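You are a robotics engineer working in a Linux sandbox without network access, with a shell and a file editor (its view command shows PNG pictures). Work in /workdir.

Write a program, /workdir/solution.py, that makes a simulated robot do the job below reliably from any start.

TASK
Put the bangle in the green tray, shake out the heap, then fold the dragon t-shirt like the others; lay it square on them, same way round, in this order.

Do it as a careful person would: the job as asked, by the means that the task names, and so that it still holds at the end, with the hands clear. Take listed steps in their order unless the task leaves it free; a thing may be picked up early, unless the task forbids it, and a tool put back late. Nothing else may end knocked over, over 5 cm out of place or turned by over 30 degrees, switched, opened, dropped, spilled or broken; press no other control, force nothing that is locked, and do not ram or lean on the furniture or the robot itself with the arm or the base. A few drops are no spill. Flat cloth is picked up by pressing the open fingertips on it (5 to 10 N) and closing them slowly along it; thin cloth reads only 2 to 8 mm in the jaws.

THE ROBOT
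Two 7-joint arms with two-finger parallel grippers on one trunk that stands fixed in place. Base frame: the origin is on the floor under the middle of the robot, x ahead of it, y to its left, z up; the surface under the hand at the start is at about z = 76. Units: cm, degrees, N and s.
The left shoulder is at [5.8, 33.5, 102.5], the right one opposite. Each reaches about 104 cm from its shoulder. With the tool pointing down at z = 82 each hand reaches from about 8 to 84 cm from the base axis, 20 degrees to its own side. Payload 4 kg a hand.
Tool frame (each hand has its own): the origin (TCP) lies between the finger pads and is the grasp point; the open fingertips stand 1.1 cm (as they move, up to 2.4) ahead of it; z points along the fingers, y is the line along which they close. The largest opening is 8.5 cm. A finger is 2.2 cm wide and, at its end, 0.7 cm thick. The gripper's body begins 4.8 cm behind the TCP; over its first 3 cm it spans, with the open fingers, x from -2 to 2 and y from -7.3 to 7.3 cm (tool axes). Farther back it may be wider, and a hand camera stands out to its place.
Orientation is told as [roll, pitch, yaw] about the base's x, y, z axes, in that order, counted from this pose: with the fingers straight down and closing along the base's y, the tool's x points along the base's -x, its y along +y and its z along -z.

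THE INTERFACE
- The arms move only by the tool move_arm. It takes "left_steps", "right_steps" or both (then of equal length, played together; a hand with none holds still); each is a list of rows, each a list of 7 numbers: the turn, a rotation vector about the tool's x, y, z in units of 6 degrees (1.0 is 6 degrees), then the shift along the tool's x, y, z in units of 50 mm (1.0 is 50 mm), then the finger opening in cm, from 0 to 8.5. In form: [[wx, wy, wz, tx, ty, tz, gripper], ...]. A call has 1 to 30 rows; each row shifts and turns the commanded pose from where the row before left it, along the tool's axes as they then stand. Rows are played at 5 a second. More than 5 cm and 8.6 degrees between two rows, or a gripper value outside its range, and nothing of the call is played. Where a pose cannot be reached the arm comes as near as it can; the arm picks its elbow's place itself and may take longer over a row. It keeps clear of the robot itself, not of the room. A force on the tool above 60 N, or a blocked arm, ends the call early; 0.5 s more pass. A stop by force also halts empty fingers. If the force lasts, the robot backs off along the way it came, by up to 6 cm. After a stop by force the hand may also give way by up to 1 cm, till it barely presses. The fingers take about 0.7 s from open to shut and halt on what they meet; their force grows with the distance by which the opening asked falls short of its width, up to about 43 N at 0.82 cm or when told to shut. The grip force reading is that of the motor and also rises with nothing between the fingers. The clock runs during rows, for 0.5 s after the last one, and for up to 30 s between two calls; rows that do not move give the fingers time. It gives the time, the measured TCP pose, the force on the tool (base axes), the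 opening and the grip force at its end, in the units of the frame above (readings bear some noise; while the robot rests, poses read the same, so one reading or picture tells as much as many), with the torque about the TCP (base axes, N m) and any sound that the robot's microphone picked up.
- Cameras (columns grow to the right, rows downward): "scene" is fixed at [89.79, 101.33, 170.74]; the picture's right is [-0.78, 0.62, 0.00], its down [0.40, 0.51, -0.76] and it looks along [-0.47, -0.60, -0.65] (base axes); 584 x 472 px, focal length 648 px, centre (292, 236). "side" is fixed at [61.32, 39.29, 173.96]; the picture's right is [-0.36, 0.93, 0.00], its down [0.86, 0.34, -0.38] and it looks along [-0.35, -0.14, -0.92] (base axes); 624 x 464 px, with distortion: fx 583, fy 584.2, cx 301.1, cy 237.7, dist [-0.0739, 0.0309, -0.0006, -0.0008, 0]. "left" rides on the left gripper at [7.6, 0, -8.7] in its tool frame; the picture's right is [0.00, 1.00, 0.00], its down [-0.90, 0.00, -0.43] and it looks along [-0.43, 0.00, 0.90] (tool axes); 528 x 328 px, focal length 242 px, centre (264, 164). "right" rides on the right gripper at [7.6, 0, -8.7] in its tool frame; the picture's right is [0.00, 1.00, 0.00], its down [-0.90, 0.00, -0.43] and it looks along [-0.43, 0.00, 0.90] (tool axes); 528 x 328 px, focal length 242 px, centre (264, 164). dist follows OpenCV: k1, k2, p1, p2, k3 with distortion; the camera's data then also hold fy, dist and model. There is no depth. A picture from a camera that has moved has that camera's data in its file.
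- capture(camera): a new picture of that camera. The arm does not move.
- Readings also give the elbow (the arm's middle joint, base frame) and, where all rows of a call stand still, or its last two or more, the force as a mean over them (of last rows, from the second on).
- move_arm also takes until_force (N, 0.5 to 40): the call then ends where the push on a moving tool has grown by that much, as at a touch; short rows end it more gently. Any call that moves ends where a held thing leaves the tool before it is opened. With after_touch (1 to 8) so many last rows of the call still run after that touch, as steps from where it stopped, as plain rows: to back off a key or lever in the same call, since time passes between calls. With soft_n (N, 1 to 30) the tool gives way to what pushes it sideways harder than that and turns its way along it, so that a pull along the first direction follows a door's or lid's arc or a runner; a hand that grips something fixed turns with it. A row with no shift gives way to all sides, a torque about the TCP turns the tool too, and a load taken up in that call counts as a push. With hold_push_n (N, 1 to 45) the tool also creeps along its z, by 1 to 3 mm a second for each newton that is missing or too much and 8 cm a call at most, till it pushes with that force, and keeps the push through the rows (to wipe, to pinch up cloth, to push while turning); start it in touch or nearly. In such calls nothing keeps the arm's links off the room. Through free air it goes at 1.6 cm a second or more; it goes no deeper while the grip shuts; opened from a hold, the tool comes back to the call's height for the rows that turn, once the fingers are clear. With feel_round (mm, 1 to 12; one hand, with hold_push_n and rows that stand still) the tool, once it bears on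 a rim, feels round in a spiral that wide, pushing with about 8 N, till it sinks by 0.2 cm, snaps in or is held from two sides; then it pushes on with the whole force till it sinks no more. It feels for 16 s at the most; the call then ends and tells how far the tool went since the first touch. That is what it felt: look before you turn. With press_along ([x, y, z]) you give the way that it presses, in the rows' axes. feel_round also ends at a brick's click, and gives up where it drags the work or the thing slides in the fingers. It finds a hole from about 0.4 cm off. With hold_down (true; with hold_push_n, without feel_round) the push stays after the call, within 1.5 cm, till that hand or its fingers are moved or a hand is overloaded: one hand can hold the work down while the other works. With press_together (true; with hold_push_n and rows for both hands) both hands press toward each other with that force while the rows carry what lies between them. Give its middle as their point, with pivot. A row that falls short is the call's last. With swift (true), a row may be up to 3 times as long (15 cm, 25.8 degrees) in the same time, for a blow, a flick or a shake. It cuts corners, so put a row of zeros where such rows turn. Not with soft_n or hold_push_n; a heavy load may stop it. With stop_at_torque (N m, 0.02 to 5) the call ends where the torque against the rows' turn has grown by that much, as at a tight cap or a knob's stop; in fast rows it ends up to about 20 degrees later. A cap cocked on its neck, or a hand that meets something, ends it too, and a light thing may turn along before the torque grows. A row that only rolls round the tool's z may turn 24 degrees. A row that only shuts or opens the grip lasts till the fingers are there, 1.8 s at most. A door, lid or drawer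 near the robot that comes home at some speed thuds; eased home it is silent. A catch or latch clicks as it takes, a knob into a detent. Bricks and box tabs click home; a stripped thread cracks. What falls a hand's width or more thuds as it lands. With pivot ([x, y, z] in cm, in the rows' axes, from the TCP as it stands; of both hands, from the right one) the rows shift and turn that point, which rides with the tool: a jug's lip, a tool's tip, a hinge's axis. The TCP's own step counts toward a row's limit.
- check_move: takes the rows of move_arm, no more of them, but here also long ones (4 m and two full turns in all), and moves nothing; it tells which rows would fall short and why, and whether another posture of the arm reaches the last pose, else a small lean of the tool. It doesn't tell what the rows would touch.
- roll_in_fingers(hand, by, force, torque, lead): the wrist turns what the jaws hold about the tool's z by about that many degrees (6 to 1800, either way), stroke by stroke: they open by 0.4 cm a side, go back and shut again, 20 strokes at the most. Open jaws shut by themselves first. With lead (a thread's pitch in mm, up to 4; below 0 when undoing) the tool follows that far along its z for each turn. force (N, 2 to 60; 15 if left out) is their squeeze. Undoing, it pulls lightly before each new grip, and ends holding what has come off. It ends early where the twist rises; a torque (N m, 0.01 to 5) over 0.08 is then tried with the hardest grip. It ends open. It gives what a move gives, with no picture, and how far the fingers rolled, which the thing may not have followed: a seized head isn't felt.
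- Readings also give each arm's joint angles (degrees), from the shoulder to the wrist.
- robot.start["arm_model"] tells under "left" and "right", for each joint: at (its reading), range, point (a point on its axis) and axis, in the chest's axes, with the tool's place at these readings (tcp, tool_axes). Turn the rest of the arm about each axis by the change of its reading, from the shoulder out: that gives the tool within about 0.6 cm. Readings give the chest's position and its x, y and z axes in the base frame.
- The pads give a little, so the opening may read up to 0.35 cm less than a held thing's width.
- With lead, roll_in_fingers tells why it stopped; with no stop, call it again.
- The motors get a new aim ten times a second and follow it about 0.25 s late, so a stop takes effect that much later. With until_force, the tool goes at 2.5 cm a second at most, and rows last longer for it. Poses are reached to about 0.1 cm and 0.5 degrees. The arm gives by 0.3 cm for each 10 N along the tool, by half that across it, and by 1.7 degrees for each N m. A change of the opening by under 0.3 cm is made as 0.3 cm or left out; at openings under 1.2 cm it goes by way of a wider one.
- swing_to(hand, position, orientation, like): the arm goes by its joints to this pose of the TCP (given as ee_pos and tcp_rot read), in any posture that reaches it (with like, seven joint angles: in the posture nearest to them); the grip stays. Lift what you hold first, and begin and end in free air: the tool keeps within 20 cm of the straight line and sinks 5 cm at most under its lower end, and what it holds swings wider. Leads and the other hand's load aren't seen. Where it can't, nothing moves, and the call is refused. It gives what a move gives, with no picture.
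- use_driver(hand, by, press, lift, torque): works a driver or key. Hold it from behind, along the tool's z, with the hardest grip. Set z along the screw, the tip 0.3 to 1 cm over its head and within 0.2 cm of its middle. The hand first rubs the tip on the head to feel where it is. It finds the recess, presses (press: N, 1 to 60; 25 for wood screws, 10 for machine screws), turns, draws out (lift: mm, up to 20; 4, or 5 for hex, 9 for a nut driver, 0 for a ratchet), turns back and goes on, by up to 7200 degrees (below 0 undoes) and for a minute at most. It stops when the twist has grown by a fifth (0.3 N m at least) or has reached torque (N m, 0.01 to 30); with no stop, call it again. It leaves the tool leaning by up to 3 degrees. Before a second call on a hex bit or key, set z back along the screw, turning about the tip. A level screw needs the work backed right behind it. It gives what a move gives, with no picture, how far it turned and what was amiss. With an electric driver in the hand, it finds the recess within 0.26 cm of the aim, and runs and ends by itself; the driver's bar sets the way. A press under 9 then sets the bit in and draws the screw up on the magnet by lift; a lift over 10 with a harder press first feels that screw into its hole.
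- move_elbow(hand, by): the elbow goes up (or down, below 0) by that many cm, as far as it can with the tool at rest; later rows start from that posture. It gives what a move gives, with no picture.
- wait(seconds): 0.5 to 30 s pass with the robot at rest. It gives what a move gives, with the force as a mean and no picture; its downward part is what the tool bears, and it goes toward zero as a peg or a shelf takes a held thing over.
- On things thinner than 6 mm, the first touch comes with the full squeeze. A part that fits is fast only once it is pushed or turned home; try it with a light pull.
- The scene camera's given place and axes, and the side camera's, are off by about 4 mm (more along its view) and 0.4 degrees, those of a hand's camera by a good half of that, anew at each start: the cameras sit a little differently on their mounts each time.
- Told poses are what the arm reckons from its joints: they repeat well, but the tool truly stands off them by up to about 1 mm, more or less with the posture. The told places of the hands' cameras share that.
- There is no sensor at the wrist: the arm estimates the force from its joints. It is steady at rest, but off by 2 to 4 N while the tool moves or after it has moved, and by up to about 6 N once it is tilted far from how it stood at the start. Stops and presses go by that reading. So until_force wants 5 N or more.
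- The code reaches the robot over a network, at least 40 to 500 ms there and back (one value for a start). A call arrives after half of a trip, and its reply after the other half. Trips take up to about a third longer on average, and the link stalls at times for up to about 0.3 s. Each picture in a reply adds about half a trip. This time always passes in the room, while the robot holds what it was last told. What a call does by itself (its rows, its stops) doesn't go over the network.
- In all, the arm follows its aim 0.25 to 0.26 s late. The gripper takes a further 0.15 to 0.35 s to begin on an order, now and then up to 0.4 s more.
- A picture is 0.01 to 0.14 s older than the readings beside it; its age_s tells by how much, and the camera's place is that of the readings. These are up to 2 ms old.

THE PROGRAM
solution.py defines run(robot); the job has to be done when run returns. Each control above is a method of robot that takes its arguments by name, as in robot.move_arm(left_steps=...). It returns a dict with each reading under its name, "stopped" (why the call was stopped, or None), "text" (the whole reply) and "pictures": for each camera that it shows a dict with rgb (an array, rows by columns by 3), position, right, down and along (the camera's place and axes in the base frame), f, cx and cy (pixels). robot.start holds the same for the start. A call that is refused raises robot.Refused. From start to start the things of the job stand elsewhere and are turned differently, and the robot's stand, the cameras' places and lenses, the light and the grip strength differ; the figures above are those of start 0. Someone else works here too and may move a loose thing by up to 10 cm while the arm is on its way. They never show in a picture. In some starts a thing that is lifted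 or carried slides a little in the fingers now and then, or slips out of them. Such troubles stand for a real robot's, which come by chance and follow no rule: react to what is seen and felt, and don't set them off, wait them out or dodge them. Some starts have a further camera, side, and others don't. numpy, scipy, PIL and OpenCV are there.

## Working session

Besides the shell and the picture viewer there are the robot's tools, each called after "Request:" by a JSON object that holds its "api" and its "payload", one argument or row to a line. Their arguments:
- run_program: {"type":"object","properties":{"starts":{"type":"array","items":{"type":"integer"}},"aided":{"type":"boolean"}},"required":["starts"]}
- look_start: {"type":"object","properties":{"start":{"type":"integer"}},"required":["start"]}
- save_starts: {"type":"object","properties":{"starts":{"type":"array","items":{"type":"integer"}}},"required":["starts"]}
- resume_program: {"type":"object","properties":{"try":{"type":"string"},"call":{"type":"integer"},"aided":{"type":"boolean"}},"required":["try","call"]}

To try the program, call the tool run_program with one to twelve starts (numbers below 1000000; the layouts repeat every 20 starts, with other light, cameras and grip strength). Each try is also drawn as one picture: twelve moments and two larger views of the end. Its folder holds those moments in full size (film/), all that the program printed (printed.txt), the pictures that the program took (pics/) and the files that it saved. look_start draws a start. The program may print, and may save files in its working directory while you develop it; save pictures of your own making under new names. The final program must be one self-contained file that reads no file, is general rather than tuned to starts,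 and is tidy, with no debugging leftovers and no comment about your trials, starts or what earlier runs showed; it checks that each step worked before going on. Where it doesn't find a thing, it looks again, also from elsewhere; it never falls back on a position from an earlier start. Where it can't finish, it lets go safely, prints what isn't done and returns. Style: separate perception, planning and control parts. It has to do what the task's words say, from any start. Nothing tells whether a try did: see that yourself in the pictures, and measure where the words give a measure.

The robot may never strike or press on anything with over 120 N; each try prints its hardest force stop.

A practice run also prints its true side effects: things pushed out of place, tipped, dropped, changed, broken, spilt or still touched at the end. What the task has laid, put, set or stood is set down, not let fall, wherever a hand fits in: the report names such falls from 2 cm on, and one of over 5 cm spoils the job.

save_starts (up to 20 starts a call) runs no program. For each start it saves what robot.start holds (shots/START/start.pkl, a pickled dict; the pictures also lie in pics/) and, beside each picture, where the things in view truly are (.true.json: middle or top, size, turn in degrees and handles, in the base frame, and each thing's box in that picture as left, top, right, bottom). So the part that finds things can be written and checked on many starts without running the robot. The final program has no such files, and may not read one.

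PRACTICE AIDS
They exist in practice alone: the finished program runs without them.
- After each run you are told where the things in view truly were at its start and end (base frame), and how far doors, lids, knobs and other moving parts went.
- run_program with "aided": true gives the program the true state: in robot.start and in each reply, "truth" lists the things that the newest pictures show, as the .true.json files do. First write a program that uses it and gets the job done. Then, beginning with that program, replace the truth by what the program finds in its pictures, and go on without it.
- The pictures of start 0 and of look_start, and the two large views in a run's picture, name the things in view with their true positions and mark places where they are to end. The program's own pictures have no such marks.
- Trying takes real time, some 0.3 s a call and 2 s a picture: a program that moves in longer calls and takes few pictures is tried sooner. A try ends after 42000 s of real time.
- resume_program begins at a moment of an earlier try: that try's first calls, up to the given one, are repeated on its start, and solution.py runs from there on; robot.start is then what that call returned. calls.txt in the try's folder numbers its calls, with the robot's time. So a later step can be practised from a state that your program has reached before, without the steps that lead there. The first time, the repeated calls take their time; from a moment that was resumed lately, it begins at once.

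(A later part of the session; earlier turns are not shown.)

```bash
cd /workdir; cat src/p2_planning.py
```

```text
# ------------------------------------------------------------------ planning

SHOULDER = {"left": np.array([5.8, 33.5, 102.5]), "right": np.array([5.8, -33.5, 102.5])}
UPPER_ARM, FOREARM, WRIST_TO_TIP, TCP_TO_TIP = 42.1, 31.4, 33.4, 2.4
ARM_CLEARANCE, LOWEST_WRIST = 17.0, TABLE + 16
FINGERS_DOWN = Rotation.from_matrix(np.diag([1.0, -1.0, -1.0]))
CAMERA_FROM_TIP, CAMERA_SLANT = np.array([7.6, 0, -11.1]), 25.5

HEM_HOLD, SHOULDER_HOLD, SLEEVE_HOLD = np.array([23, 2.0]), np.array([26, 56.5]), np.array([34, 48.0])
CORNER_INSET, FOLD_INSET, COLLAR_INSET, COLLAR_TIPS = 2.8, 2.3, np.array([4.5, 4.4]), 0.5
SLEEVE_CREASE, NARROWER = 24.5, np.array([4.4, 2.2])
FOLD_TAKES, PINCH_DRAGS, HEM_TRAILS, CARRYING_LENGTHENS, LET_GO = 1.0, 0.8, 23.5, 1.7, 2.4
TOP_SAGS = 0.8
ONTO_PILE = np.array([(34, 19), (22, 22), (14.3, 22), (6, 12.5), (1.5, 5.5), (0.5, 3.1)])
TOLERANCE = {"length": 1.4, "width": 2.2, "sides": 1.5, "layers": 1.5, "collar": 2.5, "print": 3.5, "ridges": 2.5, "place": 2.2}


@dataclass
class Pose:
    """Where the shut fingertips are, the bearing of the camera's side and where the fingers lean to.

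    With no yaw the hand keeps the one it has; with no lean it leans no more than its reach needs."""
    point: np.ndarray
    yaw: float = None
    lean: np.ndarray = None

    def moved(self, by=(0, 0), up=0.0):
        return Pose(self.point + [*by, up], self.yaw, self.lean)


def over(place, height, yaw=None):
    return Pose(np.array([*place, TABLE + height]), yaw)


def attitude(yaw, lean):
    lean = np.asarray(lean, float)
    tilt = Rotation.from_rotvec(np.stack([lean[..., 1], -lean[..., 0], 0 * lean[..., 0]], -1), degrees=True)
    return tilt * Rotation.from_rotvec(np.multiply.outer(yaw, [0, 0, 1]), degrees=True) * FINGERS_DOWN


def viewpoint(x, y, z, yaw=0):
    """The pose that has the hand's camera look straight down from a point."""
    lean = CAMERA_SLANT * unit(yaw)
    return Pose(np.array([x, y, z]) - attitude(yaw, lean).apply(CAMERA_FROM_TIP), yaw, lean)


def pile_lookout(place):
    """The right hand's viewpoint over a place, tilted about that place no more than the arm needs."""
    for tilt, yaw in product(range(30), (-90, 90)):
        upright = viewpoint(*(place - 6 * unit(yaw)), 131, yaw)
        away = outward("right", upright.point)
        pose = Pose(upright.point - [*(0.66 * tilt * away), 0], yaw, upright.lean + tilt * away)
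        if np.allclose(within_reach("right", pose.point, pose.lean), pose.lean):
            break
    return pose


def arm_joints(hand, points, leans):
    """Elbow and wrist, with the elbow up, and the way the fingers point."""
    tilt = np.radians(norm(leans))[..., None]
    fingers = np.concatenate([np.sinc(tilt / np.pi) * np.radians(leans), -np.cos(tilt)], -1)
    wrist = points - WRIST_TO_TIP * fingers
    line = wrist - SHOULDER[hand]
    length = norm(line)[..., None]
    line = line / length
    up = np.insert(-0.4 * outward(hand, points), 2, 1, axis=-1)
    up = up - line * (line * up).sum(-1, keepdims=True)
    along = np.minimum((length ** 2 + UPPER_ARM ** 2 - FOREARM ** 2) / (2 * length), UPPER_ARM)
    elbow = SHOULDER[hand] + along * line + np.sqrt(UPPER_ARM ** 2 - along ** 2) * up / (norm(up)[..., None] + 1e-9)
    return elbow, wrist, fingers


def least_tilt(hand, points, toward, leans=np.zeros(2), avoid=None):
    """The least further tilt in a direction with which each point is reached, and whether it is.

    `avoid` are points of the other arm."""
    tilts = np.arange(121.0)
    points, leans = points[..., None, :], leans[..., None, :] + tilts[:, None] * toward[..., None, :]
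    elbow, wrist, fingers = arm_joints(hand, points, leans)
    stretch = norm(wrist - SHOULDER[hand])
    fine = (stretch < 71.8) & (((wrist - elbow) * fingers).sum(-1) > FOREARM * np.cos(np.radians(105)))
    if avoid is not None:
        fine &= KDTree(avoid).query(arm_points(hand, points, leans))[0].min(-1) > ARM_CLEARANCE + 3
    return tilts[np.where(fine.any(-1), fine.argmax(-1), stretch.argmin(-1))], fine.any(-1)


def within_reach(hand, points, leans):
    """The leans, with as much more outward tilt as the points need."""
    away = outward(hand, points)
    return leans + away * least_tilt(hand, points, away, leans)[0][..., None]


def arm_points(hand, points, leans):
    elbow, wrist, fingers = arm_joints(hand, points, leans)
    shoulder = SHOULDER[hand] - [1.5, 0, 0] + 0 * wrist
    chain = [shoulder - [0, 0, 25], shoulder, elbow, wrist, wrist + (WRIST_TO_TIP - 9) * fingers]
    return np.concatenate([np.linspace(a, b, 7, axis=-2) for a, b in zip(chain, chain[1:])], -2)


def outward(hand, points):
    away = (points - SHOULDER[hand])[..., :2]
    return away / norm(away)[..., None]


def eased(values, reach):
    """A smooth curve that lies nowhere under the values."""
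    return ndimage.uniform_filter1d(ndimage.maximum_filter1d(values, 2 * reach + 1), 2 * reach + 1, mode="nearest")


def trace(hand, poses):
    """Points, yaws and leans in small steps through some poses."""
    knots = np.arange(len(poses))
    steps = np.linspace(0, knots[-1], 16 * knots[-1] + 1)

    def between(values):
        return np.stack([np.interp(steps, knots, column) for column in np.transpose(values)], -1)

    points = between([pose.point for pose in poses])
    yaws = np.interp(steps, *zip(*[(k, pose.yaw) for k, pose in enumerate(poses) if pose.yaw is not None]))
    leans = within_reach(hand, points, np.zeros(2))
    leans += between([(0, 0) if pose.lean is None else pose.lean - lean for pose, lean in zip(poses, leans[::16])])
    return points, yaws, within_reach(hand, points, leans)


def keep_apart(traces):
    """Where the arms would meet, the hand nearer to the robot leans more, so that its arm passes below."""
    inner, outer = sorted(HANDS, key=lambda hand: traces[hand][0][:, 0].mean())
    points, _, leans = traces[inner]
    away, more = outward(inner, points), np.arange(0, 76, 3.0)
    ducked = points[:, None], leans[:, None] + more[:, None] * away[:, None]
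    other = arm_points(outer, traces[outer][0], traces[outer][2])
    gaps = norm(arm_points(inner, *ducked)[:, :, :, None] - other[:, None, None]).min((2, 3))
    too_low = arm_joints(inner, *ducked)[1][..., 2] < LOWEST_WRIST
    needed = more[np.where(too_low, 0, np.minimum(gaps, ARM_CLEARANCE)).argmax(1)]
    ramp = np.minimum(1, np.arange(len(points)) / 6)
    leans += away * (needed + (eased(needed, 3) - needed) * ramp[::-1])[:, None] * ramp[:, None]


def sag(rotations, opening):
    """Outer points of the gripper, from the place of the shut fingertips, in base axes."""
    short = 5.7 - np.sqrt(5.7 ** 2 - (opening / 2 - 0.63) ** 2)
    boxes = [(1.1, opening / 2 + 0.6, -short), (2, 6.4 + 0.1 * opening, -7.2), (4.6, 4.6, -14)]
    points = [(a * x, b * y, z) for x, y, z in boxes for a in (1, -1) for b in (1, -1)] + [(10, 4, -10), (10, -4, -10)]
    return np.array(points) @ np.swapaxes(rotations.as_matrix(), -1, -2)


def grip_pose(hand, place, yaw, turn=0.0, height=0.0, avoid=None):
    """A pose with both fingertips on a place, as near to a yaw as the reach allows; None if it is too far.

    `turn` is how far the hand is to turn afterwards."""
    point = np.array([*place, TABLE + height])
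    radial = bearing(outward(hand, point))
    yaws = radial + wrap(yaw - radial, 5) + np.arange(-110, 111, 5.0)
    tilts, fine = least_tilt(hand, point + [[[0, 0, 0]], [[0, 0, 7]]], unit(yaws).T, avoid=avoid)
    tilts, fine = tilts.max(0), fine.all(0)
    cost = tilts + 0.8 * np.abs(wrap(yaws - yaw, 180)) + 0.01 * np.abs(yaws + turn / 2 - radial) + 999 * ~fine \
        + 3 * np.maximum(np.abs(yaws + turn - radial) - 125, 0)
    best = cost.argmin()
    return Pose(point, yaws[best], tilts[best] * unit(yaws[best])) if fine[best] and tilts[best] < 66 else None


def grip_pair(places, yaws, turns=(0, 0), height=0.0):
    """Grips for both hands, the nearer one leaning so that its arm passes below the other; or None."""
    grips, avoid = {}, None
    for hand, place, yaw, turn in sorted(zip(HANDS, places, yaws, turns), key=lambda hold: -hold[1][0]):
        grips[hand] = grip_pose(hand, place, yaw, turn, height, avoid)
        if grips[hand] is None:
            return None
        avoid = arm_points(hand, grips[hand].point, grips[hand].lean)
    return grips


def bangle_grip(bangle, tray):
    """A place on the bangle's wall that is clear of the tray's rim, and the yaw that straddles the wall there."""
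    def merit(side):
        from_rim = abs(cv2.pointPolygonTest(tray.astype(np.float32), tuple(bangle + BANGLE_RADIUS * unit(side)), True))
        return min(from_rim, 5) - 0.01 * abs(wrap(side - 90, 180))

    side = max(range(0, 360, 10), key=merit)
    return bangle + BANGLE_RADIUS * unit(side), wrap(side - 90, 180)


def tray_return(tray, bangle, home):
    """The poses at its rim, away from the bangle, from which and to which the tray is drawn home; None if it is there."""
    walls = (tray + np.roll(tray, 1, 0)) / 2
    wall = walls[norm(walls - bangle).argmax()] - tray.mean(0)
    yaw, turn = wrap(bearing(wall) + 90, 180), wrap(bearing(home[1] - home[0]) - bearing(wall), 90)
    if norm(home.mean(0) - tray.mean(0)) < 3.8 and abs(turn) < 22:
        return None
    return [over(corners.mean(0) + (norm(wall) + 0.4) * unit(bearing(wall) + more), 1.2, yaw + more)
            for corners, more in ((tray, 0), (home, turn))]


def pile_return(pile, home):
    """The poses from which and to which the fingers push a dragged top garment home by its folded end; None if it is there."""
    if (home.middle - pile.middle) @ unit(home.heading) < 1.2:
        return None
    return [over(stack.place(-behind, 0), PILE_TOP - TABLE - 1.8, home.heading - 180) for stack, behind in ((pile, 3.5), (home, 0.7))]


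def hanging_room(frame, lefts, wanted):
    """How far back in a frame the hands can be held up without coming over their shoulders."""
    def cramped(ahead):
        return any(norm(frame.place((left, ahead)) - SHOULDER[hand][:2]) < 25 for hand, left in zip(HANDS, lefts))

    return next((ahead + 1 for ahead in range(0, wanted, -1) if cramped(ahead)), wanted)


class Room:
    """Finds places on the table that are free and within reach."""

    def __init__(self, table, pile, tray):
        known = grown(filled(pile.corners(), tray), 0.5)
        taken = table.taken & ~grown(known, 4) | known
        free = table.top & ~taken & ~grown(opened(taken & (GRID[..., 0] > table.edge + 52), 5), 5)
        self.edge, self.clearance = table.edge, depth(free) - depth(~free)
        self.bare = depth(table.top & ~taken)
        self.hindrance = np.maximum(blur(grown(taken, 3), 2), 0.2 * ~table.top)[::3, ::3].astype(np.float32)
        self.floor = TABLE + (PILE_TOP - TABLE) * taken

    def admits(self, grip):
        """Whether there is such a grip, with both open fingers on the free table."""
        return grip is not None and lookup(self.bare, grip.point[:2] + np.outer((-2.3, 0, 2.3), unit(grip.yaw + 90))).min() > 1.3

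    def overlap(self, polygon):
        """For each origin, the area of a polygon round it that would lie on things or off the table."""
        kernel = cv2.fillPoly(np.zeros((181, 181), np.float32), [np.round(polygon[:, ::-1] + 90).astype(np.int32)], 1)
        return cv2.filter2D(self.hindrance, -1, kernel, borderType=cv2.BORDER_REPLICATE).ravel()

    def best_frame(self, headings, body, spots, pinched, reached, extra=lambda places, heading: 0, strictness=0.06):
        """The origin and heading that suit a polygon and some points best, all given as (left, ahead).

        `spots` have a margin to keep and a weight, `pinched` points a hand, `reached` ones a hand and a height."""
        origins, best = GRID[::3, ::3].reshape(-1, 2), (np.inf,)
        for heading in headings:
            frame = Shirt(origins, heading)
            cost = extra(origins, heading) + strictness * self.overlap(Shirt(np.zeros(2), heading).place(body))
            for point, margin, weight in spots:
                room = lookup(self.clearance, frame.place(point))
                cost = cost + weight * (np.maximum(margin - room, 0) + 0.05 * np.maximum(margin + 3 - room, 0))
            for point, hand in pinched:
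                far = norm(frame.place(point) - SHOULDER[hand][:2])
                cost = cost + 0.15 * np.maximum(far - 68, 0) + 3 * np.maximum(far - 92, 0)
            for point, hand, height in reached:
                places = frame.place(point)
                far = np.hypot(norm(places - SHOULDER[hand][:2]), TABLE + height - SHOULDER[hand][2])
                cost = cost + 0.05 * np.maximum(far - 85, 0) + 20 * np.maximum(far - 103, 0) + np.maximum(24 - places[:, 0], 0)
            best = min(best, (cost.min(), heading, tuple(origins[cost.argmin()])))
        return Shirt(np.array(best[2]), best[1])

    def for_line(self):
        """Where the left hand ends when it draws the shirt out into a line, and the way it goes."""
        body = [(7, 4), (18, -30), (18, -66), (6, -82), (-6, -82), (-18, -66), (-18, -30), (-7, 4)]

        def near_edge(origins, heading):
            return 0.5 * np.maximum(self.edge + 22 - Shirt(origins, heading).place((0, -78))[:, 0], 0)

        return self.best_frame(range(40, 111, 5), body, [((0, 0), 8, 3), ((0, -78), 6, 2)],
                               [((0, 0), "left"), ((0, -50), "left"), ((0, -70), "right")], [((0, -78), "left", 82)], near_edge)

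    def for_spread(self, span):
        """Where the middle of the held edge ends when the shirt is laid out by two far corners, and the way it goes."""
        body = [(span / 2, 2), (32, -20), (15, -46), (-15, -46), (-32, -20), (-span / 2, 2)]
        spots = [((side * left, ahead), margin, weight) for side in (1, -1)
                 for left, ahead, margin, weight in ((span / 2, 0, 8, 4), (12, -44, 3, 2))]
        return self.best_frame(range(-30, 31, 5), body, spots, [((span / 2, 0), "left"), ((-span / 2, 0), "right")],
                               [((span / 2, -52), "left", 52), ((-span / 2, -52), "right", 52)])

    def for_shirt(self, width):
        """Where the shirt is to lie for its folds."""
        near, collar = np.array([-1, 1]), np.array([width / 2, SHIRT_LENGTH]) - COLLAR_INSET
        holds = [(HEM_HOLD, "left"), (SHOULDER_HOLD, "right")]
        spots = [(HEM_HOLD * near, 5, 3), (SLEEVE_HOLD * near, 4, 0.4), (SHOULDER_HOLD * near, 5, 3),
                 (collar, 5, 3), (collar * near, 5, 3), (SHOULDER_HOLD, 6, 4), (HEM_HOLD, 5, 3)]
        spots += [((u, 0), 3, 0.7) for u in (-32, -24, -16, -8)]
        pinched = holds + [(collar * near, "left"), (collar, "right")]
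        reached = [(hold - [65, 0], hand, 64) for hold, hand in holds]
        return self.best_frame(range(-125, -69, 2), OUTLINE, spots, pinched, reached, strictness=0.15)

    def for_packet(self, strip, pile):
        """Where the long strip is best folded across, on its way to the pile."""
        half = pile.width / 2 - CORNER_INSET
        corners = [((half, 2), "left"), ((half, pile.length), "left"), ((-half, pile.length), "right"), ((-half, 2), "right")]

        def detour(origins, heading):
            aside = [np.abs((origins + 14 * unit(heading) - stack.middle) @ unit(stack.heading + 90)) for stack in (strip, pile)]
            return 0.004 * aside[0] ** 2 + 0.002 * aside[1] ** 2 + 0.05 * norm(origins - pile.middle) \
                + 0.003 * (wrap(heading - strip.heading - 180) ** 2 + wrap(heading - pile.heading) ** 2)

        frame = self.best_frame(range(60, 111, 2), [point for point, _ in corners], [(point, 7, 2) for point, _ in corners],
                                corners, [], detour)
        length = pile.length - CARRYING_LENGTHENS
        return Stack(frame.place((0, length / 2)), frame.heading, length, strip.width)


def free_hold(shirt, sight, point):
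    """Where a point of the shirt can be pinched without another part of it, or None."""
    beyond = shirt.beyond(point)
    place = shirt.place(mirrored(point, unit(shirt.flap), shirt.crease) if beyond > 0 else point)
    other = shirt.parts()[0 if beyond > 0 else 1].astype(np.float32)
    overlaps = len(other) > 2 and cv2.pointPolygonTest(other, tuple(place), True) > -1.5
    hold = sight.inside(place)
    return None if overlaps and abs(beyond) > 5 or norm(hold - place) > 8 else hold


def hem_twist(shirt, sight):
    """How far the hand at the hem has to turn so that its corner opens as the shirt is hung up."""
    if lies_open(shirt):
        return 45
    main, turned = (filled(part) for part in shirt.parts())
    if area(sight.ink & grown(main & turned, -2.5)) > 40:
        return 15
    return 45 if area(sight.ink) > 0.8 * np.pi * PRINT_RADIUS ** 2 else 150 if sight.ink.any() else 120


def side_holds(shirt, sight, room):
    """Grips on the hem corner and the shoulder of one side, and the twist for the hem; or None.

    An open shirt is best taken by its near side, any other by the side that brings it to lie face down."""
    preferred, twist = -1 if shirt.face_up or lies_open(shirt) else 1, hem_twist(shirt, sight)
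    for inset, side in product((0, 4), (preferred, -preferred)):
        places = [free_hold(shirt, sight, point * [side, 1]) for point in (HEM_HOLD + [0, inset], SHOULDER_HOLD)]
        if any(place is None for place in places):
            continue
        heading = bearing(places[1] - places[0])
        turn = wrap(-100 - heading)
        grips = grip_pair(places, (heading, heading), (turn + twist, turn))
        if grips and all(map(room.admits, grips.values())) and abs(wrap(heading + 90)) < 85 and norm(places[1] - places[0]) > 25:
            return grips, twist
    return None


def lies_open(shirt):
    """Whether no more than a sleeve or an edge is turned over."""
    return shirt.beyond([(u, v) for u in (-19, 17.5) for v in (3, 60)]).max() < 0


def hem_corners(shirt, sight, attempt):
    """The free corners of the hem; they take turns at being first."""
    side = (-1) ** (attempt // 2)
    places = [free_hold(shirt, sight, HEM_HOLD * [u, 1]) for u in (side, -side)]
    return [place for place in places if place is not None]


def first_grip(hand, shirt, sight, room, points):
    """A grip across the shirt at the first of some points on it that can be taken, or None."""
    return next(filter(room.admits, (grip_pose(hand, sight.inside(shirt.place(point)), shirt.heading) for point in points)), None)


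def turn_over(grip, crease, inward):
    """The arc that lays a pinched edge over a crease through a point."""
    radius = (crease - grip.point[:2]) @ unit(inward) - FOLD_TAKES
    return [grip.moved(unit(inward) * radius * (1 - np.cos(angle)), LET_GO + 0.5 * radius * np.sin(angle))
            for angle in np.radians((30, 60, 90, 120, 150, 180))]


def sleeve_fold(shirt, sight, room):
    """The grip and route that turn the near sleeve in, or None if it does not stand out or cannot be taken."""
    grip = first_grip("right", shirt, sight, room, np.linspace(SLEEVE_HOLD, SLEEVE_HOLD - [3, 0], 4) * [-1, 1])
    crease, inward = shirt.place((-SLEEVE_CREASE, SLEEVE_HOLD[1])), shirt.heading + 90
    if grip is None or (crease - grip.point[:2]) @ unit(inward) < 5:
        return None
    return {"right": grip}, {"right": turn_over(grip, crease, inward)}


def side_fold(shirt, sight, room, side, crease):
    """Grips and routes that turn one side of the shirt in, over a line from hem to collar; or None."""
    choices = {"left": np.linspace(HEM_HOLD, HEM_HOLD + [0, 15], 6), "right": np.linspace((33, 56), (21, 59), 11)}
    grips = {hand: first_grip(hand, shirt, sight, room, choices[hand] * [side, 1]) for hand in HANDS}
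    if crease is None or not all(grips.values()):
        return None
    return grips, {hand: turn_over(grips[hand], crease[0], bearing(crease[1] - crease[0]) - 90 * side) for hand in HANDS}


def far_crease(shirt, width):
    """Where the first crease belongs: about half a width from the middle line, and a little nearer to it at the hem."""
    return shirt.place(np.transpose([(width - NARROWER) / 2, (0, SHIRT_LENGTH)]))


def ready_to_fold(shirt, sight, room, width, attempt):
    """Whether the shirt lies open, face down and within reach; less is asked after many attempts."""
    flat = shirt.misfit < 0.048 + 0.0008 * attempt and lies_open(shirt)
    return flat and not shirt.face_up and abs(wrap(shirt.heading + 100)) < 35 \
        and side_fold(shirt, sight, room, 1, far_crease(shirt, width)) is not None


def near_crease(first, sight, width):
    """Where the second crease belongs, by how far the first one came to lie off its line; None if that is too far."""
    away = bearing(first[1] - first[0]) + 90
    ends, bulge = straight_edge(sight.cloth, first.mean(0), away, 27)
    errors = (ends[::-1] - first) @ unit(away)
    if bulge > 3 or abs(errors[0]) > 5 or abs(errors[1]) > 3.5:
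        return None
    widths = width - NARROWER + np.clip(errors[1] - PINCH_DRAGS, -0.7, 0.7)
    return first + np.outer(errors - widths, unit(away))


def over_hem(packet, lower, hem):
    """Where the packet belongs, given the corners of the hem, which was meant to end a `lower` part."""
    if hem is None:
        return packet
    turns = wrap(np.array([bearing(hem[0] - hem[1]) - 90, bearing(hem.mean(0) - packet.place(0, 0))]) - packet.heading)
    heading = packet.heading + np.clip(turns, -12, 12).mean()
    return replace(packet, middle=hem.mean(0) + (packet.length / 2 - lower.length) * unit(heading), heading=heading)


def nearest_to_fold(pile):
    """How near to the pile's folded end the left hand gets."""
    for along in np.arange(FOLD_INSET, 9, 0.2):
        point = np.array([*pile.place(along, pile.width / 2 - CORNER_INSET - PINCH_DRAGS), PILE_TOP + LET_GO])
        if norm(point - SHOULDER["left"]) < UPPER_ARM + FOREARM + WRIST_TO_TIP - 1.2:
            break
    return along


def lower_layer(sight, packet):
    """How far a lower layer shows at a side of the packet's collar half, by the shadow line along the upper one."""
    along, across = np.moveaxis(packet.locate(GRID), -1, 0)
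    rim = sight.lines & (np.abs(across) > packet.width / 2 - 3.2) & (along > packet.length / 2)
    return max((np.percentile(depth(sight.cloth)[line], 90) for line in patches(rim, 2.2)), default=0)


def flaws(sight, pile):
    """By how many cm a folded shirt falls short of one that lies neatly on the pile, in each respect."""
    packet = sight.box(pile.heading)
    sides = [skyline(sight.cloth, packet.middle, packet.heading + turn)[1] for turn in (90, 180, 270)]
    ink = np.percentile(packet.locate(GRID[sight.ink])[:, 1], (0.2, 99.8)) if sight.ink.any() else np.zeros(2)
    edges = np.percentile(pile.locate(GRID[sight.cloth]), (0.05, 99.95), axis=0)
    return {"length": np.ptp(packet.locate(GRID[sight.cloth])[:, 0]) + CELL - COLLAR_TIPS - pile.length,
            "width": packet.width - pile.width,
            "sides": max(side.max() - np.percentile(side, 65) for side in sides),
            "layers": lower_layer(sight, packet),
            "collar": neck_offset(sight.cloth, packet.middle, packet.heading),
            "print": ink.mean(),
            "ridges": 2 * PRINT_RADIUS - np.ptp(ink),
            "place": np.abs(edges - [(0, -pile.width / 2), (pile.length, pile.width / 2)]).max()}


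def untidiness(sight, pile):
    """The worst of a folded shirt's flaws, as a share of what is tolerated."""
    return max(abs(flaw) / TOLERANCE[respect] for respect, flaw in flaws(sight, pile).items())
```

```bash
cd /workdir; cat src/p3_control.py
```

```text
# ------------------------------------------------------------------- control

READING_ZERO = Rotation.from_matrix(np.diag([-1.0, 1.0, -1.0]))
WIDE_OPEN, EMPTY_GAP = 8.5, 0.08
BRAKING = 35.0


class Mishap(Exception):
    """A move or a grip failed in a way that a new try may mend."""


class Arms:
    """Moves the hands by poses of their fingertips."""

    def __init__(self, robot):
        self.robot, self.reading, self.floor = robot, robot.start, None
        self.opening = {hand: min(self.gap(hand), WIDE_OPEN) for hand in HANDS}

    def gap(self, hand):
        return self.reading[f"{hand}_finger_gap"]

    def push(self, hand):
        return self.reading[f"{hand}_force"][2]

    def holds(self, hand):
        return self.opening[hand] == 0 and self.gap(hand) > EMPTY_GAP

    def rotation(self, hand):
        return Rotation.from_euler("xyz", self.reading[f"{hand}_tcp_rot"], degrees=True) * READING_ZERO

    def pose(self, hand):
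        fingers = self.rotation(hand).apply([0, 0, 1])
        lean = np.degrees(np.arccos(np.clip(-fingers[2], -1, 1))) * unit(bearing(fingers))
        yaw = bearing((FINGERS_DOWN * attitude(0, lean).inv() * self.rotation(hand)).apply([1, 0, 0]))
        point = self.reading[f"{hand}_ee_pos"] + TCP_TO_TIP * fingers
        radial = bearing(outward(hand, point))
        return Pose(point, radial + wrap(yaw - radial), lean)

    def picture(self, hand):
        return self.robot.capture(camera=hand)["pictures"][hand]

    def order(self, control, **arguments):
        try:
            self.reading = control(**arguments)
        except self.robot.Refused as refusal:
            raise Mishap(refusal) from None

    def swing(self, hand, pose):
        """Goes to a pose by the joints, into the posture with the elbow up."""
        rotation = attitude(pose.yaw, within_reach(hand, pose.point, pose.lean))
        radial, sign = float(bearing(outward(hand, pose.point))), 1 if hand == "right" else -1
        self.order(self.robot.swing_to, hand=hand, position=(pose.point - rotation.apply([0, 0, TCP_TO_TIP])).tolist(),
                   orientation=(rotation * READING_ZERO).as_euler("xyz", degrees=True).tolist(),
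                   like=[sign * radial, 15, 0, 40, 0, 100, sign * (pose.yaw - radial)])

    def elbow_aside(self, hand):
        """By how many degrees an elbow has wandered to the side."""
        return abs(self.reading[f"{hand}_joint angles"][2])

    def raise_elbow(self, hand):
        with suppress(Mishap):
            self.order(self.robot.move_elbow, hand=hand, by=15)

    def play(self, steps, **options):
        """Plays (fingertip point, rotation, opening) steps, one a row, going on after rows that fall a little short."""
        stride, first = 2.97 if options.get("swift") else 0.99, 0
        count = len(next(iter(steps.values())))
        while first < count:
            rows = {f"{hand}_steps": self.rows(hand, path[first:first + 30], stride) for hand, path in steps.items()}
            self.order(self.robot.move_arm, **rows, **options)
            short = re.search(r"as far as the arm can: rows? (\d+)", self.reading["text"])
            first = min(count, first + (max(1, int(short[1])) if short else 30))
            self.opening.update({hand: path[first - 1][2] for hand, path in steps.items()})
            if self.reading["stopped"]:
                if "until_force" in options:
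                    return
                raise Mishap(self.reading["stopped"])
            if any(norm(self.pose(hand).point - path[first - 1][0]) > 4 for hand, path in steps.items()):
                raise Mishap("a hand fell short")

    def rows(self, hand, path, stride):
        point, rotation, rows = np.array(self.reading[f"{hand}_ee_pos"]), self.rotation(hand), []
        for tip, aim, opening in path:
            turn = (rotation.inv() * aim).as_rotvec(degrees=True)
            shift = rotation.inv().apply(tip - aim.apply([0, 0, TCP_TO_TIP]) - point)
            turn, shift = turn / max(1, norm(turn) / (8.6 * stride)), shift / max(1, norm(shift) / (5 * stride))
            rows.append([*(turn / 6).tolist(), *(shift / 5).tolist(), float(opening)])
            point, rotation = point + rotation.apply(shift), rotation * Rotation.from_rotvec(turn, degrees=True)
        return rows

    def above_floor(self, points, rotations, opening):
        if self.floor is None:
            return points
        gripper = points[..., None, :] + sag(rotations, opening)
        lacking = (lookup(self.floor, gripper) + 0.5 - gripper[..., 2]).max(-1)
        return points + np.multiply.outer(np.maximum(lacking, 0), [0, 0, 1])

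    def move(self, routes, opening=None, speed=23.0, **options):
        """Takes hands through equally many poses each, at so many cm a second, and brakes gently."""
        legs = len(next(iter(routes.values())))
        traces = {hand: trace(hand, [self.pose(hand), *routes.get(hand, [self.pose(hand)] * legs)]) for hand in HANDS}
        keep_apart(traces)
        paths, time = {}, 1e-6
        for hand in routes:
            points, yaws, leans = traces[hand]
            rotations = attitude(yaws, leans)
            points = self.above_floor(points, rotations, self.opening[hand] if opening is None else opening)
            turns = np.degrees((rotations[:-1].inv() * rotations[1:]).magnitude())
            time = np.maximum(time, np.maximum(norm(np.diff(points, axis=0)) / speed, turns / max(40, 1.7 * speed)))
            paths[hand] = points, rotations
        time = np.r_[0, np.cumsum(time)]
        ramp = speed / BRAKING
        lasts = time[-1] + ramp / 2 if time[-1] > ramp / 2 else np.sqrt(2 * ramp * time[-1])
        to_go = np.linspace(lasts, 0, int(np.ceil(5 * lasts)) + 1)[1:]
        beats = time[-1] - np.where(to_go > ramp, to_go - ramp / 2, to_go ** 2 / (2 * ramp))
        self.play({hand: [(np.array([np.interp(beat, time, column) for column in points.T]), rotation,
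                           self.opening[hand] if opening is None else opening)
                          for beat, rotation in zip(beats, Slerp(time, rotations)(beats))]
                   for hand, (points, rotations) in paths.items()}, **({"swift": True} if speed > 24 else {}), **options)

    def set_fingers(self, hands, opening):
        self.play({hand: [(self.pose(hand).point, self.rotation(hand), opening)] for hand in hands})

    def touching(self, hand, point, opening, lift):
        """The step that has the lowest corner of the fingers that far over a point."""
        rotation = self.rotation(hand)
        return point + [0, 0, lift - sag(rotation, opening)[:4, 2].min()], rotation, opening

    def pinch(self, grips, opening=4.5, thickness=0.1):
        """Presses the open fingertips on the cloth and shuts them along it."""
        self.move({hand: [grip.moved(up=14), grip.moved(up=7)] for hand, grip in grips.items()}, opening, speed=40)
        for _ in range(2):
            free = {hand: self.push(hand) for hand in grips}
            self.play({hand: [self.touching(hand, grip.point, opening, thickness + lift) for lift in (4, 1.5, 0.4, -0.2)]
                       for hand, grip in grips.items()})
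            lifts = {hand: thickness - 0.2 + np.clip(0.03 * (self.push(hand) - free[hand] - 8), -0.3, 1.5) for hand in grips}
            self.play({hand: [self.touching(hand, grip.point, share * opening, lifts[hand]) for share in (1, 0.75, 0.5, 0.27, 0)]
                       for hand, grip in grips.items()})
            grips = {hand: grip for hand, grip in grips.items() if not self.holds(hand)}
            if not grips:
                return
            opening, thickness = min(opening + 2, WIDE_OPEN), thickness - 0.2
            self.move({hand: [grip.moved(up=4)] for hand, grip in grips.items()})
            self.set_fingers(grips, opening)
        raise Mishap("the fingers came up empty")

    def check_hold(self, hands):
        if not all(self.holds(hand) for hand in hands):
            raise Mishap("the fingers hold nothing")

    def stretch(self, most):
        """Moves the hands apart to a greatest span, or to a little less than where the cloth pulls; gives the span."""
        between = self.pose("left").point - self.pose("right").point

        def apart(by):
            return {hand: [self.pose(hand).moved(side * by * unit(bearing(between)))] for hand, side in zip(HANDS, (0.5, -0.5))}

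        self.move(apart(max(most - norm(between), 1)), speed=2.5, until_force=5.5)
        if self.reading["stopped"]:
            self.move(apart(-1.5))
        self.check_hold(HANDS)
        return norm(self.pose("left").point - self.pose("right").point)

    def shake(self, hands, heading, angle):
        """Flicks the hands from their wrists, three times."""
        steps = {}
        for hand in hands:
            tip, rotation = self.pose(hand).point, self.rotation(hand)
            flicked = Rotation.from_rotvec([*(angle * unit(heading - 90)), 0], degrees=True) * rotation
            out = tip + flicked.apply([0, 0, WRIST_TO_TIP]) - rotation.apply([0, 0, WRIST_TO_TIP])
            steps[hand] = 3 * (2 * [(out, flicked, 0)] + 2 * [(tip, rotation, 0)])
        self.play(steps, swift=True)
        self.check_hold(hands)

    def release(self, hands, opening=3.5):
        """Opens the fingers and lifts them off."""
        steps = {}
        for hand in hands:
            pose = self.pose(hand)
            tips = pose.point + np.outer((0, 2.5, 6), (0, 0, 1))
            rotations = attitude(np.full(len(tips), pose.yaw), within_reach(hand, tips, pose.lean))
            steps[hand] = [(tip, rotation, opening) for tip, rotation in zip(self.above_floor(tips, rotations, opening), rotations)]
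        self.play(steps)
```

```bash
cd /workdir; cat src/p4_job.py
```

```text
# ------------------------------------------------------------------- the job

LOOKOUT = {"left": viewpoint(60, 36, 148), "right": viewpoint(56, -7, 145)}
RIGHT_ASIDE = over((60, -46), 34, 0)
MOST_ATTEMPTS, ATTEMPTS_TO_REFOLD, MOST_LAYS, MOST_FOLDINGS = 44, 4, 4, 7
MOST_UNTIDY = 1.2


class Job:
    def __init__(self, robot):
        self.arms = Arms(robot)
        self.tray = self.table = self.room = self.pile = self.pile_home = None
        self.attempts = self.foldings = 0

    def look_from(self, pose):
        """A picture of the right hand's camera, taken with the left arm at its lookout."""
        poses = {"left": LOOKOUT["left"], "right": pose}
        with suppress(Mishap):
            self.uncross()
            self.arms.move({hand: [poses[hand]] for hand in HANDS}, WIDE_OPEN, speed=50)
        for hand in HANDS:
            if norm(self.arms.pose(hand).point - poses[hand].point) > 2:
                self.arms.swing(hand, poses[hand])
            elif poses[hand] is LOOKOUT[hand] and self.arms.elbow_aside(hand) > 28:
                with suppress(Mishap):
                    self.arms.swing(hand, poses[hand])
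            if self.arms.elbow_aside(hand) > 45:
                self.arms.raise_elbow(hand)
        return self.arms.picture("right")

    def uncross(self):
        left, right = (self.arms.pose(hand).point for hand in HANDS)
        if left[1] - right[1] < 20:
            self.arms.move({"left": [over((max(left[0], 40), max(left[1] + 15, 15)), 22)],
                            "right": [over((max(right[0], 58), min(right[1], -5)), 30)]}, speed=50)

    def look(self):
        right = self.look_from(LOOKOUT["right"])
        return [self.arms.picture("left"), right]

    def see_shirt(self):
        return self.table.shirt(self.look())

    def search(self, finder, name, near=None):
        """Looks for a small thing from close by, if its place is roughly known, then from farther off."""
        views = [] if near is None else [Pose(np.array([*near, TABLE + height]), 0) for height in (12, 32)]
        for pose in views + [viewpoint(x, y, 140) for x, y in ((32, 42), (50, 30), (26, 60))]:
            self.arms.move({"left": [pose]}, WIDE_OPEN, speed=40)
            found = finder(self.arms.picture("left"))
            if found is not None:
                return found
        raise GiveUp(f"the {name} is not to be seen")

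    def put_bangle_away(self):
        tray = self.search(find_tray, "tray")
        bangle = self.search(find_bangle, "bangle")
        for _ in range(7):
            bangle = self.search(find_bangle, "bangle", bangle)
            if norm(bangle - tray.mean(0)) < 2.3:
                self.tray = tray
                return
            try:
                self.carry_bangle(bangle, tray)
            except Mishap:
                self.arms.release(["left"], opening=2)
            self.arms.move({"left": [self.arms.pose("left").moved(up=8)]})
            tray = self.search(find_tray, "tray")
            bangle = self.search(find_bangle, "bangle")
        raise GiveUp("the bangle would not go into the tray")

    def reach_down(self, hand, pose, opening):
        """Lowers the open fingers gently to a pose."""
        self.arms.move({hand: [pose.moved(up=4.6)]}, opening, speed=40)
        self.arms.move({hand: [pose]}, until_force=8)
        if self.arms.pose(hand).point[2] > pose.point[2] + 0.8:
            raise Mishap("the fingers met something")

    def take_wall(self, pose, opening):
        """Lowers the left fingers on either side of a thin wall and shuts them on it."""
        self.reach_down("left", pose, opening)
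        self.arms.set_fingers(["left"], 0)
        self.arms.check_hold(["left"])

    def carry_bangle(self, bangle, tray):
        """Takes the bangle by its wall and sets it down in the middle of the tray."""
        arms = self.arms
        wall, yaw = bangle_grip(bangle, tray)
        self.take_wall(over(wall, 0.4, yaw), 3.6)
        arms.move({"left": [over(wall, 4.2)]}, speed=10)
        for _ in range(6):
            picture, tip = arms.picture("left"), arms.pose("left").point
            bangle, tray = find_held_bangle(picture, tip), follow_tray(picture, tray)
            if bangle is None or not arms.holds("left"):
                break
            if norm(tray.mean(0) - bangle) < 1:
                arms.move({"left": [over(tip[:2] + tray.mean(0) - bangle, 1.0)]}, until_force=6)
                if arms.pose("left").point[2] < TABLE + 2.2:
                    arms.release(["left"], opening=1.8)
                    return
                arms.move({"left": [over(tip[:2], 4.2)]})
            else:
                arms.move({"left": [over(tip[:2] + tray.mean(0) - bangle, 4.2)]}, speed=15)
        arms.move({"left": [over(wall, 4.2)]})
        arms.move({"left": [over(wall, 0.4)]}, until_force=6)
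        raise Mishap("the bangle could not be set down in the tray")

    def survey(self):
        self.table = Table(self.look())
        self.measure_pile(np.array([self.table.edge + 18, -40]))
        self.pile_home = self.pile
        self.table.taken |= grown(filled(self.pile.corners(), self.tray), 1)
        self.room = Room(self.table, self.pile, self.tray)
        self.arms.floor = self.room.floor

    def measure_pile(self, near):
        """Finds the pile and looks at it from straight above; gives that pose and its picture."""
        elsewhere = [near + step for step in ((12, 0), (0, 20), (0, -15))]
        for _ in range(6):
            pose = pile_lookout(near)
            picture = self.look_from(pose)
            self.pile = find_pile(picture, near)
            if self.pile and np.all(np.abs(self.pile.middle - near) < (2, 12)):
                return pose, picture
            if not self.pile and not elsewhere:
                break
            near = self.pile.middle if self.pile else elsewhere.pop(0)
        raise GiveUp("the pile is not to be seen")

    def square_pile(self):
        """Measures the pile anew, after pushing its top garment back if the cloth has dragged it."""
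        for _ in range(2):
            view = self.measure_pile(self.pile.middle)
            poses = pile_return(self.pile, self.pile_home)
            if not poses:
                return view
            self.arms.floor = None
            with suppress(Mishap):
                self.reach_down("right", poses[0], 6)
                self.arms.move({"right": [poses[1]]}, until_force=12)
                self.arms.move({"right": [poses[0].moved(up=5)]})
            self.arms.floor = self.room.floor
        return self.measure_pile(self.pile.middle)

    def take_heap(self, sight):
        """Takes the top of the heap with the left hand, going deeper till the fingers catch cloth; of a flat one, a sleeve."""
        top = sight.inside(GRID[filled(hull(sight.cloth))].mean(0))
        yaw = bearing(top - SHOULDER["left"][:2])
        for height in (8, 4) if sight.extent() < 56 else ():
            self.arms.move({"left": [over(top, 18, yaw), over(top, height)], "right": [RIGHT_ASIDE] * 2}, WIDE_OPEN, speed=40)
            self.arms.set_fingers(["left"], 0)
            if self.arms.holds("left"):
                return
        if not self.take_end(sight, sight.tips(sight.armpit()) + [top]):
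            raise GiveUp("the shirt gives no hold")

    def take_end(self, sight, places):
        """Pinches, with the left hand, the first of some places at the cloth's rim where that can be done."""
        for place in places:
            grip = grip_pose("left", place, bearing(GRID[sight.cloth & (norm(GRID - place) < 10)].mean(0) - place))
            if self.room.admits(grip):
                self.arms.move({"left": [grip.moved(up=14)], "right": [RIGHT_ASIDE]}, 5, speed=45)
                self.arms.pinch({"left": grip}, 5)
                return True
        return False

    def draw_out(self):
        """Lifts what the left hand holds, shakes it and lays it in a line; gives the way the hand went."""
        line, start = self.room.for_line(), self.arms.pose("left").point[:2]
        top, end = line.place((0, -78)), line.place((0, 0))
        self.arms.move({"left": [over(start, 20), over(top, 82, -40)]}, speed=35)
        self.arms.shake(["left"], bearing(top - SHOULDER["left"][:2]), -16)
        self.arms.move({"left": [over(line.place((0, -35)), 35), over(end, 1, -40)]}, speed=30)
        self.arms.release(["left"], opening=5)
        return line.heading

    def hang_up(self, grips, frame, middle, height, span, twist=0):
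        """Pinches two places, hangs the shirt between the hands across a frame and shakes it; gives the span."""
        self.arms.pinch(grips)
        between = (grips["left"].point - grips["right"].point)[:2]
        turn, half = wrap(frame.heading + 90 - bearing(between)), min(span - 5, norm(between) - 8) / 2
        routes = {}
        for hand, side, more in zip(HANDS, (1, -1), (twist, 0)):
            start, end = grips[hand].point[:2], frame.place(np.add(middle, (side * half, 0)))
            routes[hand] = [over(start + 0.15 * (end - start), 14), over(end, height, min(grips[hand].yaw + turn + more, 150))]
        self.arms.move(routes, speed=32)
        span = self.arms.stretch(span)
        self.arms.shake(HANDS, frame.heading, 12)
        return span

    def spread(self):
        """Draws what the left hand holds into a line and lays it out by the line's two ends."""
        heading = self.draw_out()
        sight = self.see_shirt()
        ends = sight.end(heading), sight.end(heading + 180)
        grips = grip_pair(ends, (heading, heading))
        if not grips or not all(map(self.room.admits, grips.values())) or norm(ends[0] - ends[1]) < 40:
            raise Mishap("the ends cannot be taken")
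        frame = self.room.for_spread(77)
        back = hanging_room(frame, (36, -36), -52)
        span = self.hang_up(grips, frame, (0, back), 56, 76.5)
        self.arms.move({hand: [over(frame.place((side * span / 2, ahead)), height) for ahead, height in ((back + 2, 48), (-10, 7), (0, 1))]
                        for hand, side in zip(HANDS, (1, -1))})
        self.arms.release(HANDS, opening=5)

    def shake_out(self):
        """Shakes the shirt by what the left hand holds, takes the end that hung lowest and spreads it from there."""
        heading = self.draw_out()
        sight = self.see_shirt()
        tail = sight.end(heading + 180)
        if self.take_end(sight, [tail] + sight.tips(tail)):
            self.spread()

    def lay_by_side(self, grips, twist):
        """Hangs the shirt up by one side and draws it out flat, away from the robot."""
        shirt = self.room.for_shirt(self.pile.width)
        frame = Shirt(shirt.place((0, 58)), shirt.heading + 90)
        back = hanging_room(frame, (55, 0), -40)
        span = self.hang_up(grips, frame, (27, back), 65, 57, twist)
        routes = {hand: [] for hand in HANDS}
        for left, right, height in ((-36, -31, 58), (-30, -16, 42), (6, 12, 13), (20, 25, 1)):
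            left, right = max(left, back + 2), max(right, back + 2)
            routes["left"].append(over(frame.place((np.sqrt(span ** 2 - (right - left) ** 2), left)), height))
            routes["right"].append(over(frame.place((0, right)), height))
        self.arms.move(routes)
        self.arms.release(HANDS)

    def put_down(self):
        """Lays whatever the hands still hold on the free table and lets go."""
        holding = [hand for hand in HANDS if self.arms.holds(hand)]
        with suppress(Mishap):
            if self.room and any(self.arms.pose(hand).point[2] > TABLE + 9 for hand in holding):
                frame = self.room.for_spread(60)
                places = {hand: frame.place((side * 15, -15)) for hand, side in zip(HANDS, (1, -1))}
                self.arms.move({hand: [over(places[hand], self.arms.pose(hand).point[2] - TABLE), over(places[hand], 3)]
                                if hand in holding else [over(SHOULDER[hand][:2] + [40, 0], 40)] * 2 for hand in HANDS})
        with suppress(Mishap):
            self.arms.release(HANDS)

    def carry_on(self):
        """After a mishap, spreads the shirt if the left hand alone still holds it, or else puts it down."""
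        with suppress(Mishap):
            if self.arms.holds("left") and not self.arms.holds("right"):
                self.arms.move({"right": [RIGHT_ASIDE]}, WIDE_OPEN, speed=45)
                self.spread()
        self.put_down()

    def open_out(self):
        """Shakes and lays the shirt till it lies open and face down."""
        lays, by_hem = 0, False
        for attempt in range(self.attempts, MOST_ATTEMPTS):
            self.attempts += 1
            sight = self.see_shirt()
            shirt = ShirtFit(sight).best() if attempt and area(sight.cloth) > 1500 else None
            known = shirt is not None and shirt.misfit < 0.16
            if known and ready_to_fold(shirt, sight, self.room, self.pile.width, attempt):
                return shirt, sight
            hopeful = known and lays < MOST_LAYS + (shirt.face_up and shirt.misfit < 0.07)
            holds = hopeful and side_holds(shirt, sight, self.room)
            lays, by_hem = lays + 1 if holds else 0, hopeful and not holds and not by_hem
            try:
                if holds:
                    self.lay_by_side(*holds)
                elif by_hem and self.take_end(sight, hem_corners(shirt, sight, attempt)):
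                    self.spread()
                else:
                    self.take_heap(sight)
                    self.shake_out()
            except Mishap:
                self.carry_on()
        raise GiveUp("the shirt would not lie flat")

    def take(self, grips, opening=4.5, thickness=0.1):
        """Pinches the shirt for a fold; a failed try is repeated once, from fresh postures."""
        try:
            self.arms.pinch(grips, opening, thickness)
        except Mishap:
            self.put_down()
            self.look()
            self.arms.pinch(grips, opening, thickness)

    def turn_in(self, plan):
        if not plan:
            raise Mishap("a side cannot be folded as it lies")
        grips, routes = plan
        self.take(grips)
        self.arms.move(routes, speed=18)
        self.arms.check_hold(grips)
        self.arms.release(grips)

    def fold_sides(self, shirt, sight):
        """Turns the near sleeve and both sides in; gives the long strip."""
        sleeve, first = sleeve_fold(shirt, sight, self.room), far_crease(shirt, self.pile.width)
        if sleeve:
            self.turn_in(sleeve)
        self.turn_in(side_fold(shirt, sight, self.room, 1, first))
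        sight = self.see_shirt()
        self.turn_in(side_fold(shirt, sight, self.room, -1, near_crease(first, sight, self.pile.width)))
        sight = self.see_shirt()
        strip = sight.box(shirt.heading)
        if abs(strip.width - self.pile.width) > 4:
            raise Mishap("the strip is not neat")
        return strip, sight

    def corner_grips(self, stack, sight, alongs, inset, yaws):
        """Grips on the two corners at one end of a stack, with the left hand nearer to the robot."""
        near = np.sign(unit(stack.heading)[1]) * (stack.width / 2 - inset)
        grips = grip_pair([sight.inside(stack.place(along, side * near), 1.5) for along, side in zip(alongs, (1, -1))], yaws)
        if not grips:
            raise Mishap("a corner is out of reach")
        return grips

    def carry(self, grips, ends, heading, way, speed, lift=True):
        """Takes two held corners by stations, each a shift from their ends along a heading and a height."""
        turn = wrap(bearing(ends[0] - ends[1]) - bearing(grips["left"].point - grips["right"].point))
        self.arms.move({hand: lift * [grips[hand].moved(up=4)]
                        + [over(end + shift * unit(heading), height, grips[hand].yaw + turn) for shift, height in way]
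                        for hand, end in zip(HANDS, ends)}, speed=speed)
        self.arms.check_hold(HANDS)

    def fold_across(self, strip, sight):
        """Lifts the strip by its shoulders, trails its lower part into place and lays the upper part back over it."""
        grips = self.corner_grips(strip, sight, 2 * [strip.length - COLLAR_INSET[1]], COLLAR_INSET[0], 2 * [strip.heading + 90])
        self.take(grips, 5.5, 0.3)
        sides = norm(grips["left"].point - grips["right"].point) * np.array([0.5, -0.5])
        packet = self.room.for_packet(strip, self.pile)
        top, hem = packet.length - COLLAR_INSET[1], SHIRT_LENGTH - packet.length - 0.5
        way = [(hem, 36), (hem, top + hem - 0.3), (hem - HEM_TRAILS, 50), (-2, top + 2)]
        self.carry(grips, [packet.place(0, side) for side in sides], packet.heading, way, 20)
        lower = replace(packet, middle=packet.place(hem / 2, 0), length=hem)
        packet = over_hem(packet, lower, find_hem(self.arms.picture("right"), lower))
        way = [(-0.5 * top, 0.65 * top), (0, 5), (0, 1.8)]
        self.carry(grips, [packet.place(top, side - TOP_SAGS) for side in sides], packet.heading, way, 20, lift=False)
        self.arms.release(HANDS)

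    def lay_on_pile(self, sight):
        """Lifts the packet by its folded end and lays it on the pile, collar first."""
        packet = sight.box(90)
        grips = self.corner_grips(packet, sight, (nearest_to_fold(self.pile), FOLD_INSET), CORNER_INSET,
                                  (packet.heading, packet.heading + 90))
        self.take(grips, thickness=0.6)
        ends = [self.pile.place(*packet.locate(grips[hand].point) - (0, PINCH_DRAGS)) for hand in HANDS]
        self.carry(grips, ends, self.pile.heading, ONTO_PILE + (0, PILE_TOP - TABLE), 16)
        self.arms.release(HANDS)

    def undo(self, sight, height):
        """Takes the packet by a shoulder and shakes it out again."""
        packet = sight.box(90)
        grip = grip_pose("left", sight.inside(packet.place(packet.length - 3, 8), 2), packet.heading, height=height)
        if grip is None:
            raise Mishap("the packet is out of reach")
        self.arms.move({"right": [RIGHT_ASIDE]}, speed=45)
        self.arms.pinch({"left": grip}, thickness=0.3)
        self.shake_out()

    def slack(self):
        """How untidy a packet may be: more as the tries run out, and any if they would not do for a new folding."""
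        spent = max(self.foldings / MOST_FOLDINGS, self.attempts / (MOST_ATTEMPTS - ATTEMPTS_TO_REFOLD))
        return 1 + (MOST_UNTIDY - 1) * spent ** 2 if spent < 1 else np.inf

    def stack_up(self, slack):
        """Lays the packet on the pile and gives its untidiness there; one that exceeds the slack is undone."""
        lookout, before = self.square_pile()
        sight = self.see_shirt()
        if sight.box(90).width - self.pile.width > 2 * slack * TOLERANCE["width"]:
            return self.undo(sight, 0)
        try:
            self.lay_on_pile(sight)
        except Mishap:
            self.put_down()
        after = self.look_from(lookout)
        sight = find_on_pile(before, after, self.pile)
        if sight is None:
            return None
        result = max(untidiness(sight, pile) for pile in (self.pile, follow_pile(after, self.pile)))
        return result if result <= slack else self.undo(sight, PILE_TOP - TABLE)

    def fold_shirt(self):
        self.survey()
        result = None
        while result is None:
            try:
                self.fold_across(*self.fold_sides(*self.open_out()))
                self.foldings += 1
                result = self.stack_up(self.slack())
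            except Mishap:
                self.put_down()
        if result > MOST_UNTIDY:
            raise GiveUp("the folds would not come out neatly")

    def check_tray(self):
        """Draws the tray back if the cloth has dragged it, and sees that the bangle is still in it."""
        arms = self.arms
        arms.floor = None
        for _ in range(3):
            bangle = self.search(find_bangle, "bangle", self.tray.mean(0))
            poses = tray_return(self.search(find_tray, "tray"), bangle, self.tray)
            if not poses:
                break
            with suppress(Mishap):
                self.take_wall(poses[0], 2.6)
                arms.move({"left": [poses[1]]}, speed=8)
            arms.release(["left"], opening=2.6)
        self.put_bangle_away()

    def get_ready(self):
        for hand in ("right", "left"):
            self.arms.swing(hand, LOOKOUT[hand])


def run(robot):
    job = Job(robot)
    steps = [(job.get_ready, "the bangle is not in the tray and the t-shirt is not folded"),
             (job.put_bangle_away, "the bangle is not in the tray and the t-shirt is not folded"),
             (job.fold_shirt, "the t-shirt does not lie neatly folded on the pile"),
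             (job.check_tray, "the bangle may no longer be in the tray")]
    for step, undone in steps:
        try:
            step()
        except (GiveUp, Mishap, robot.Refused) as reason:
            job.put_down()
            print(f"Not done: {undone} ({reason}).")
            return
```

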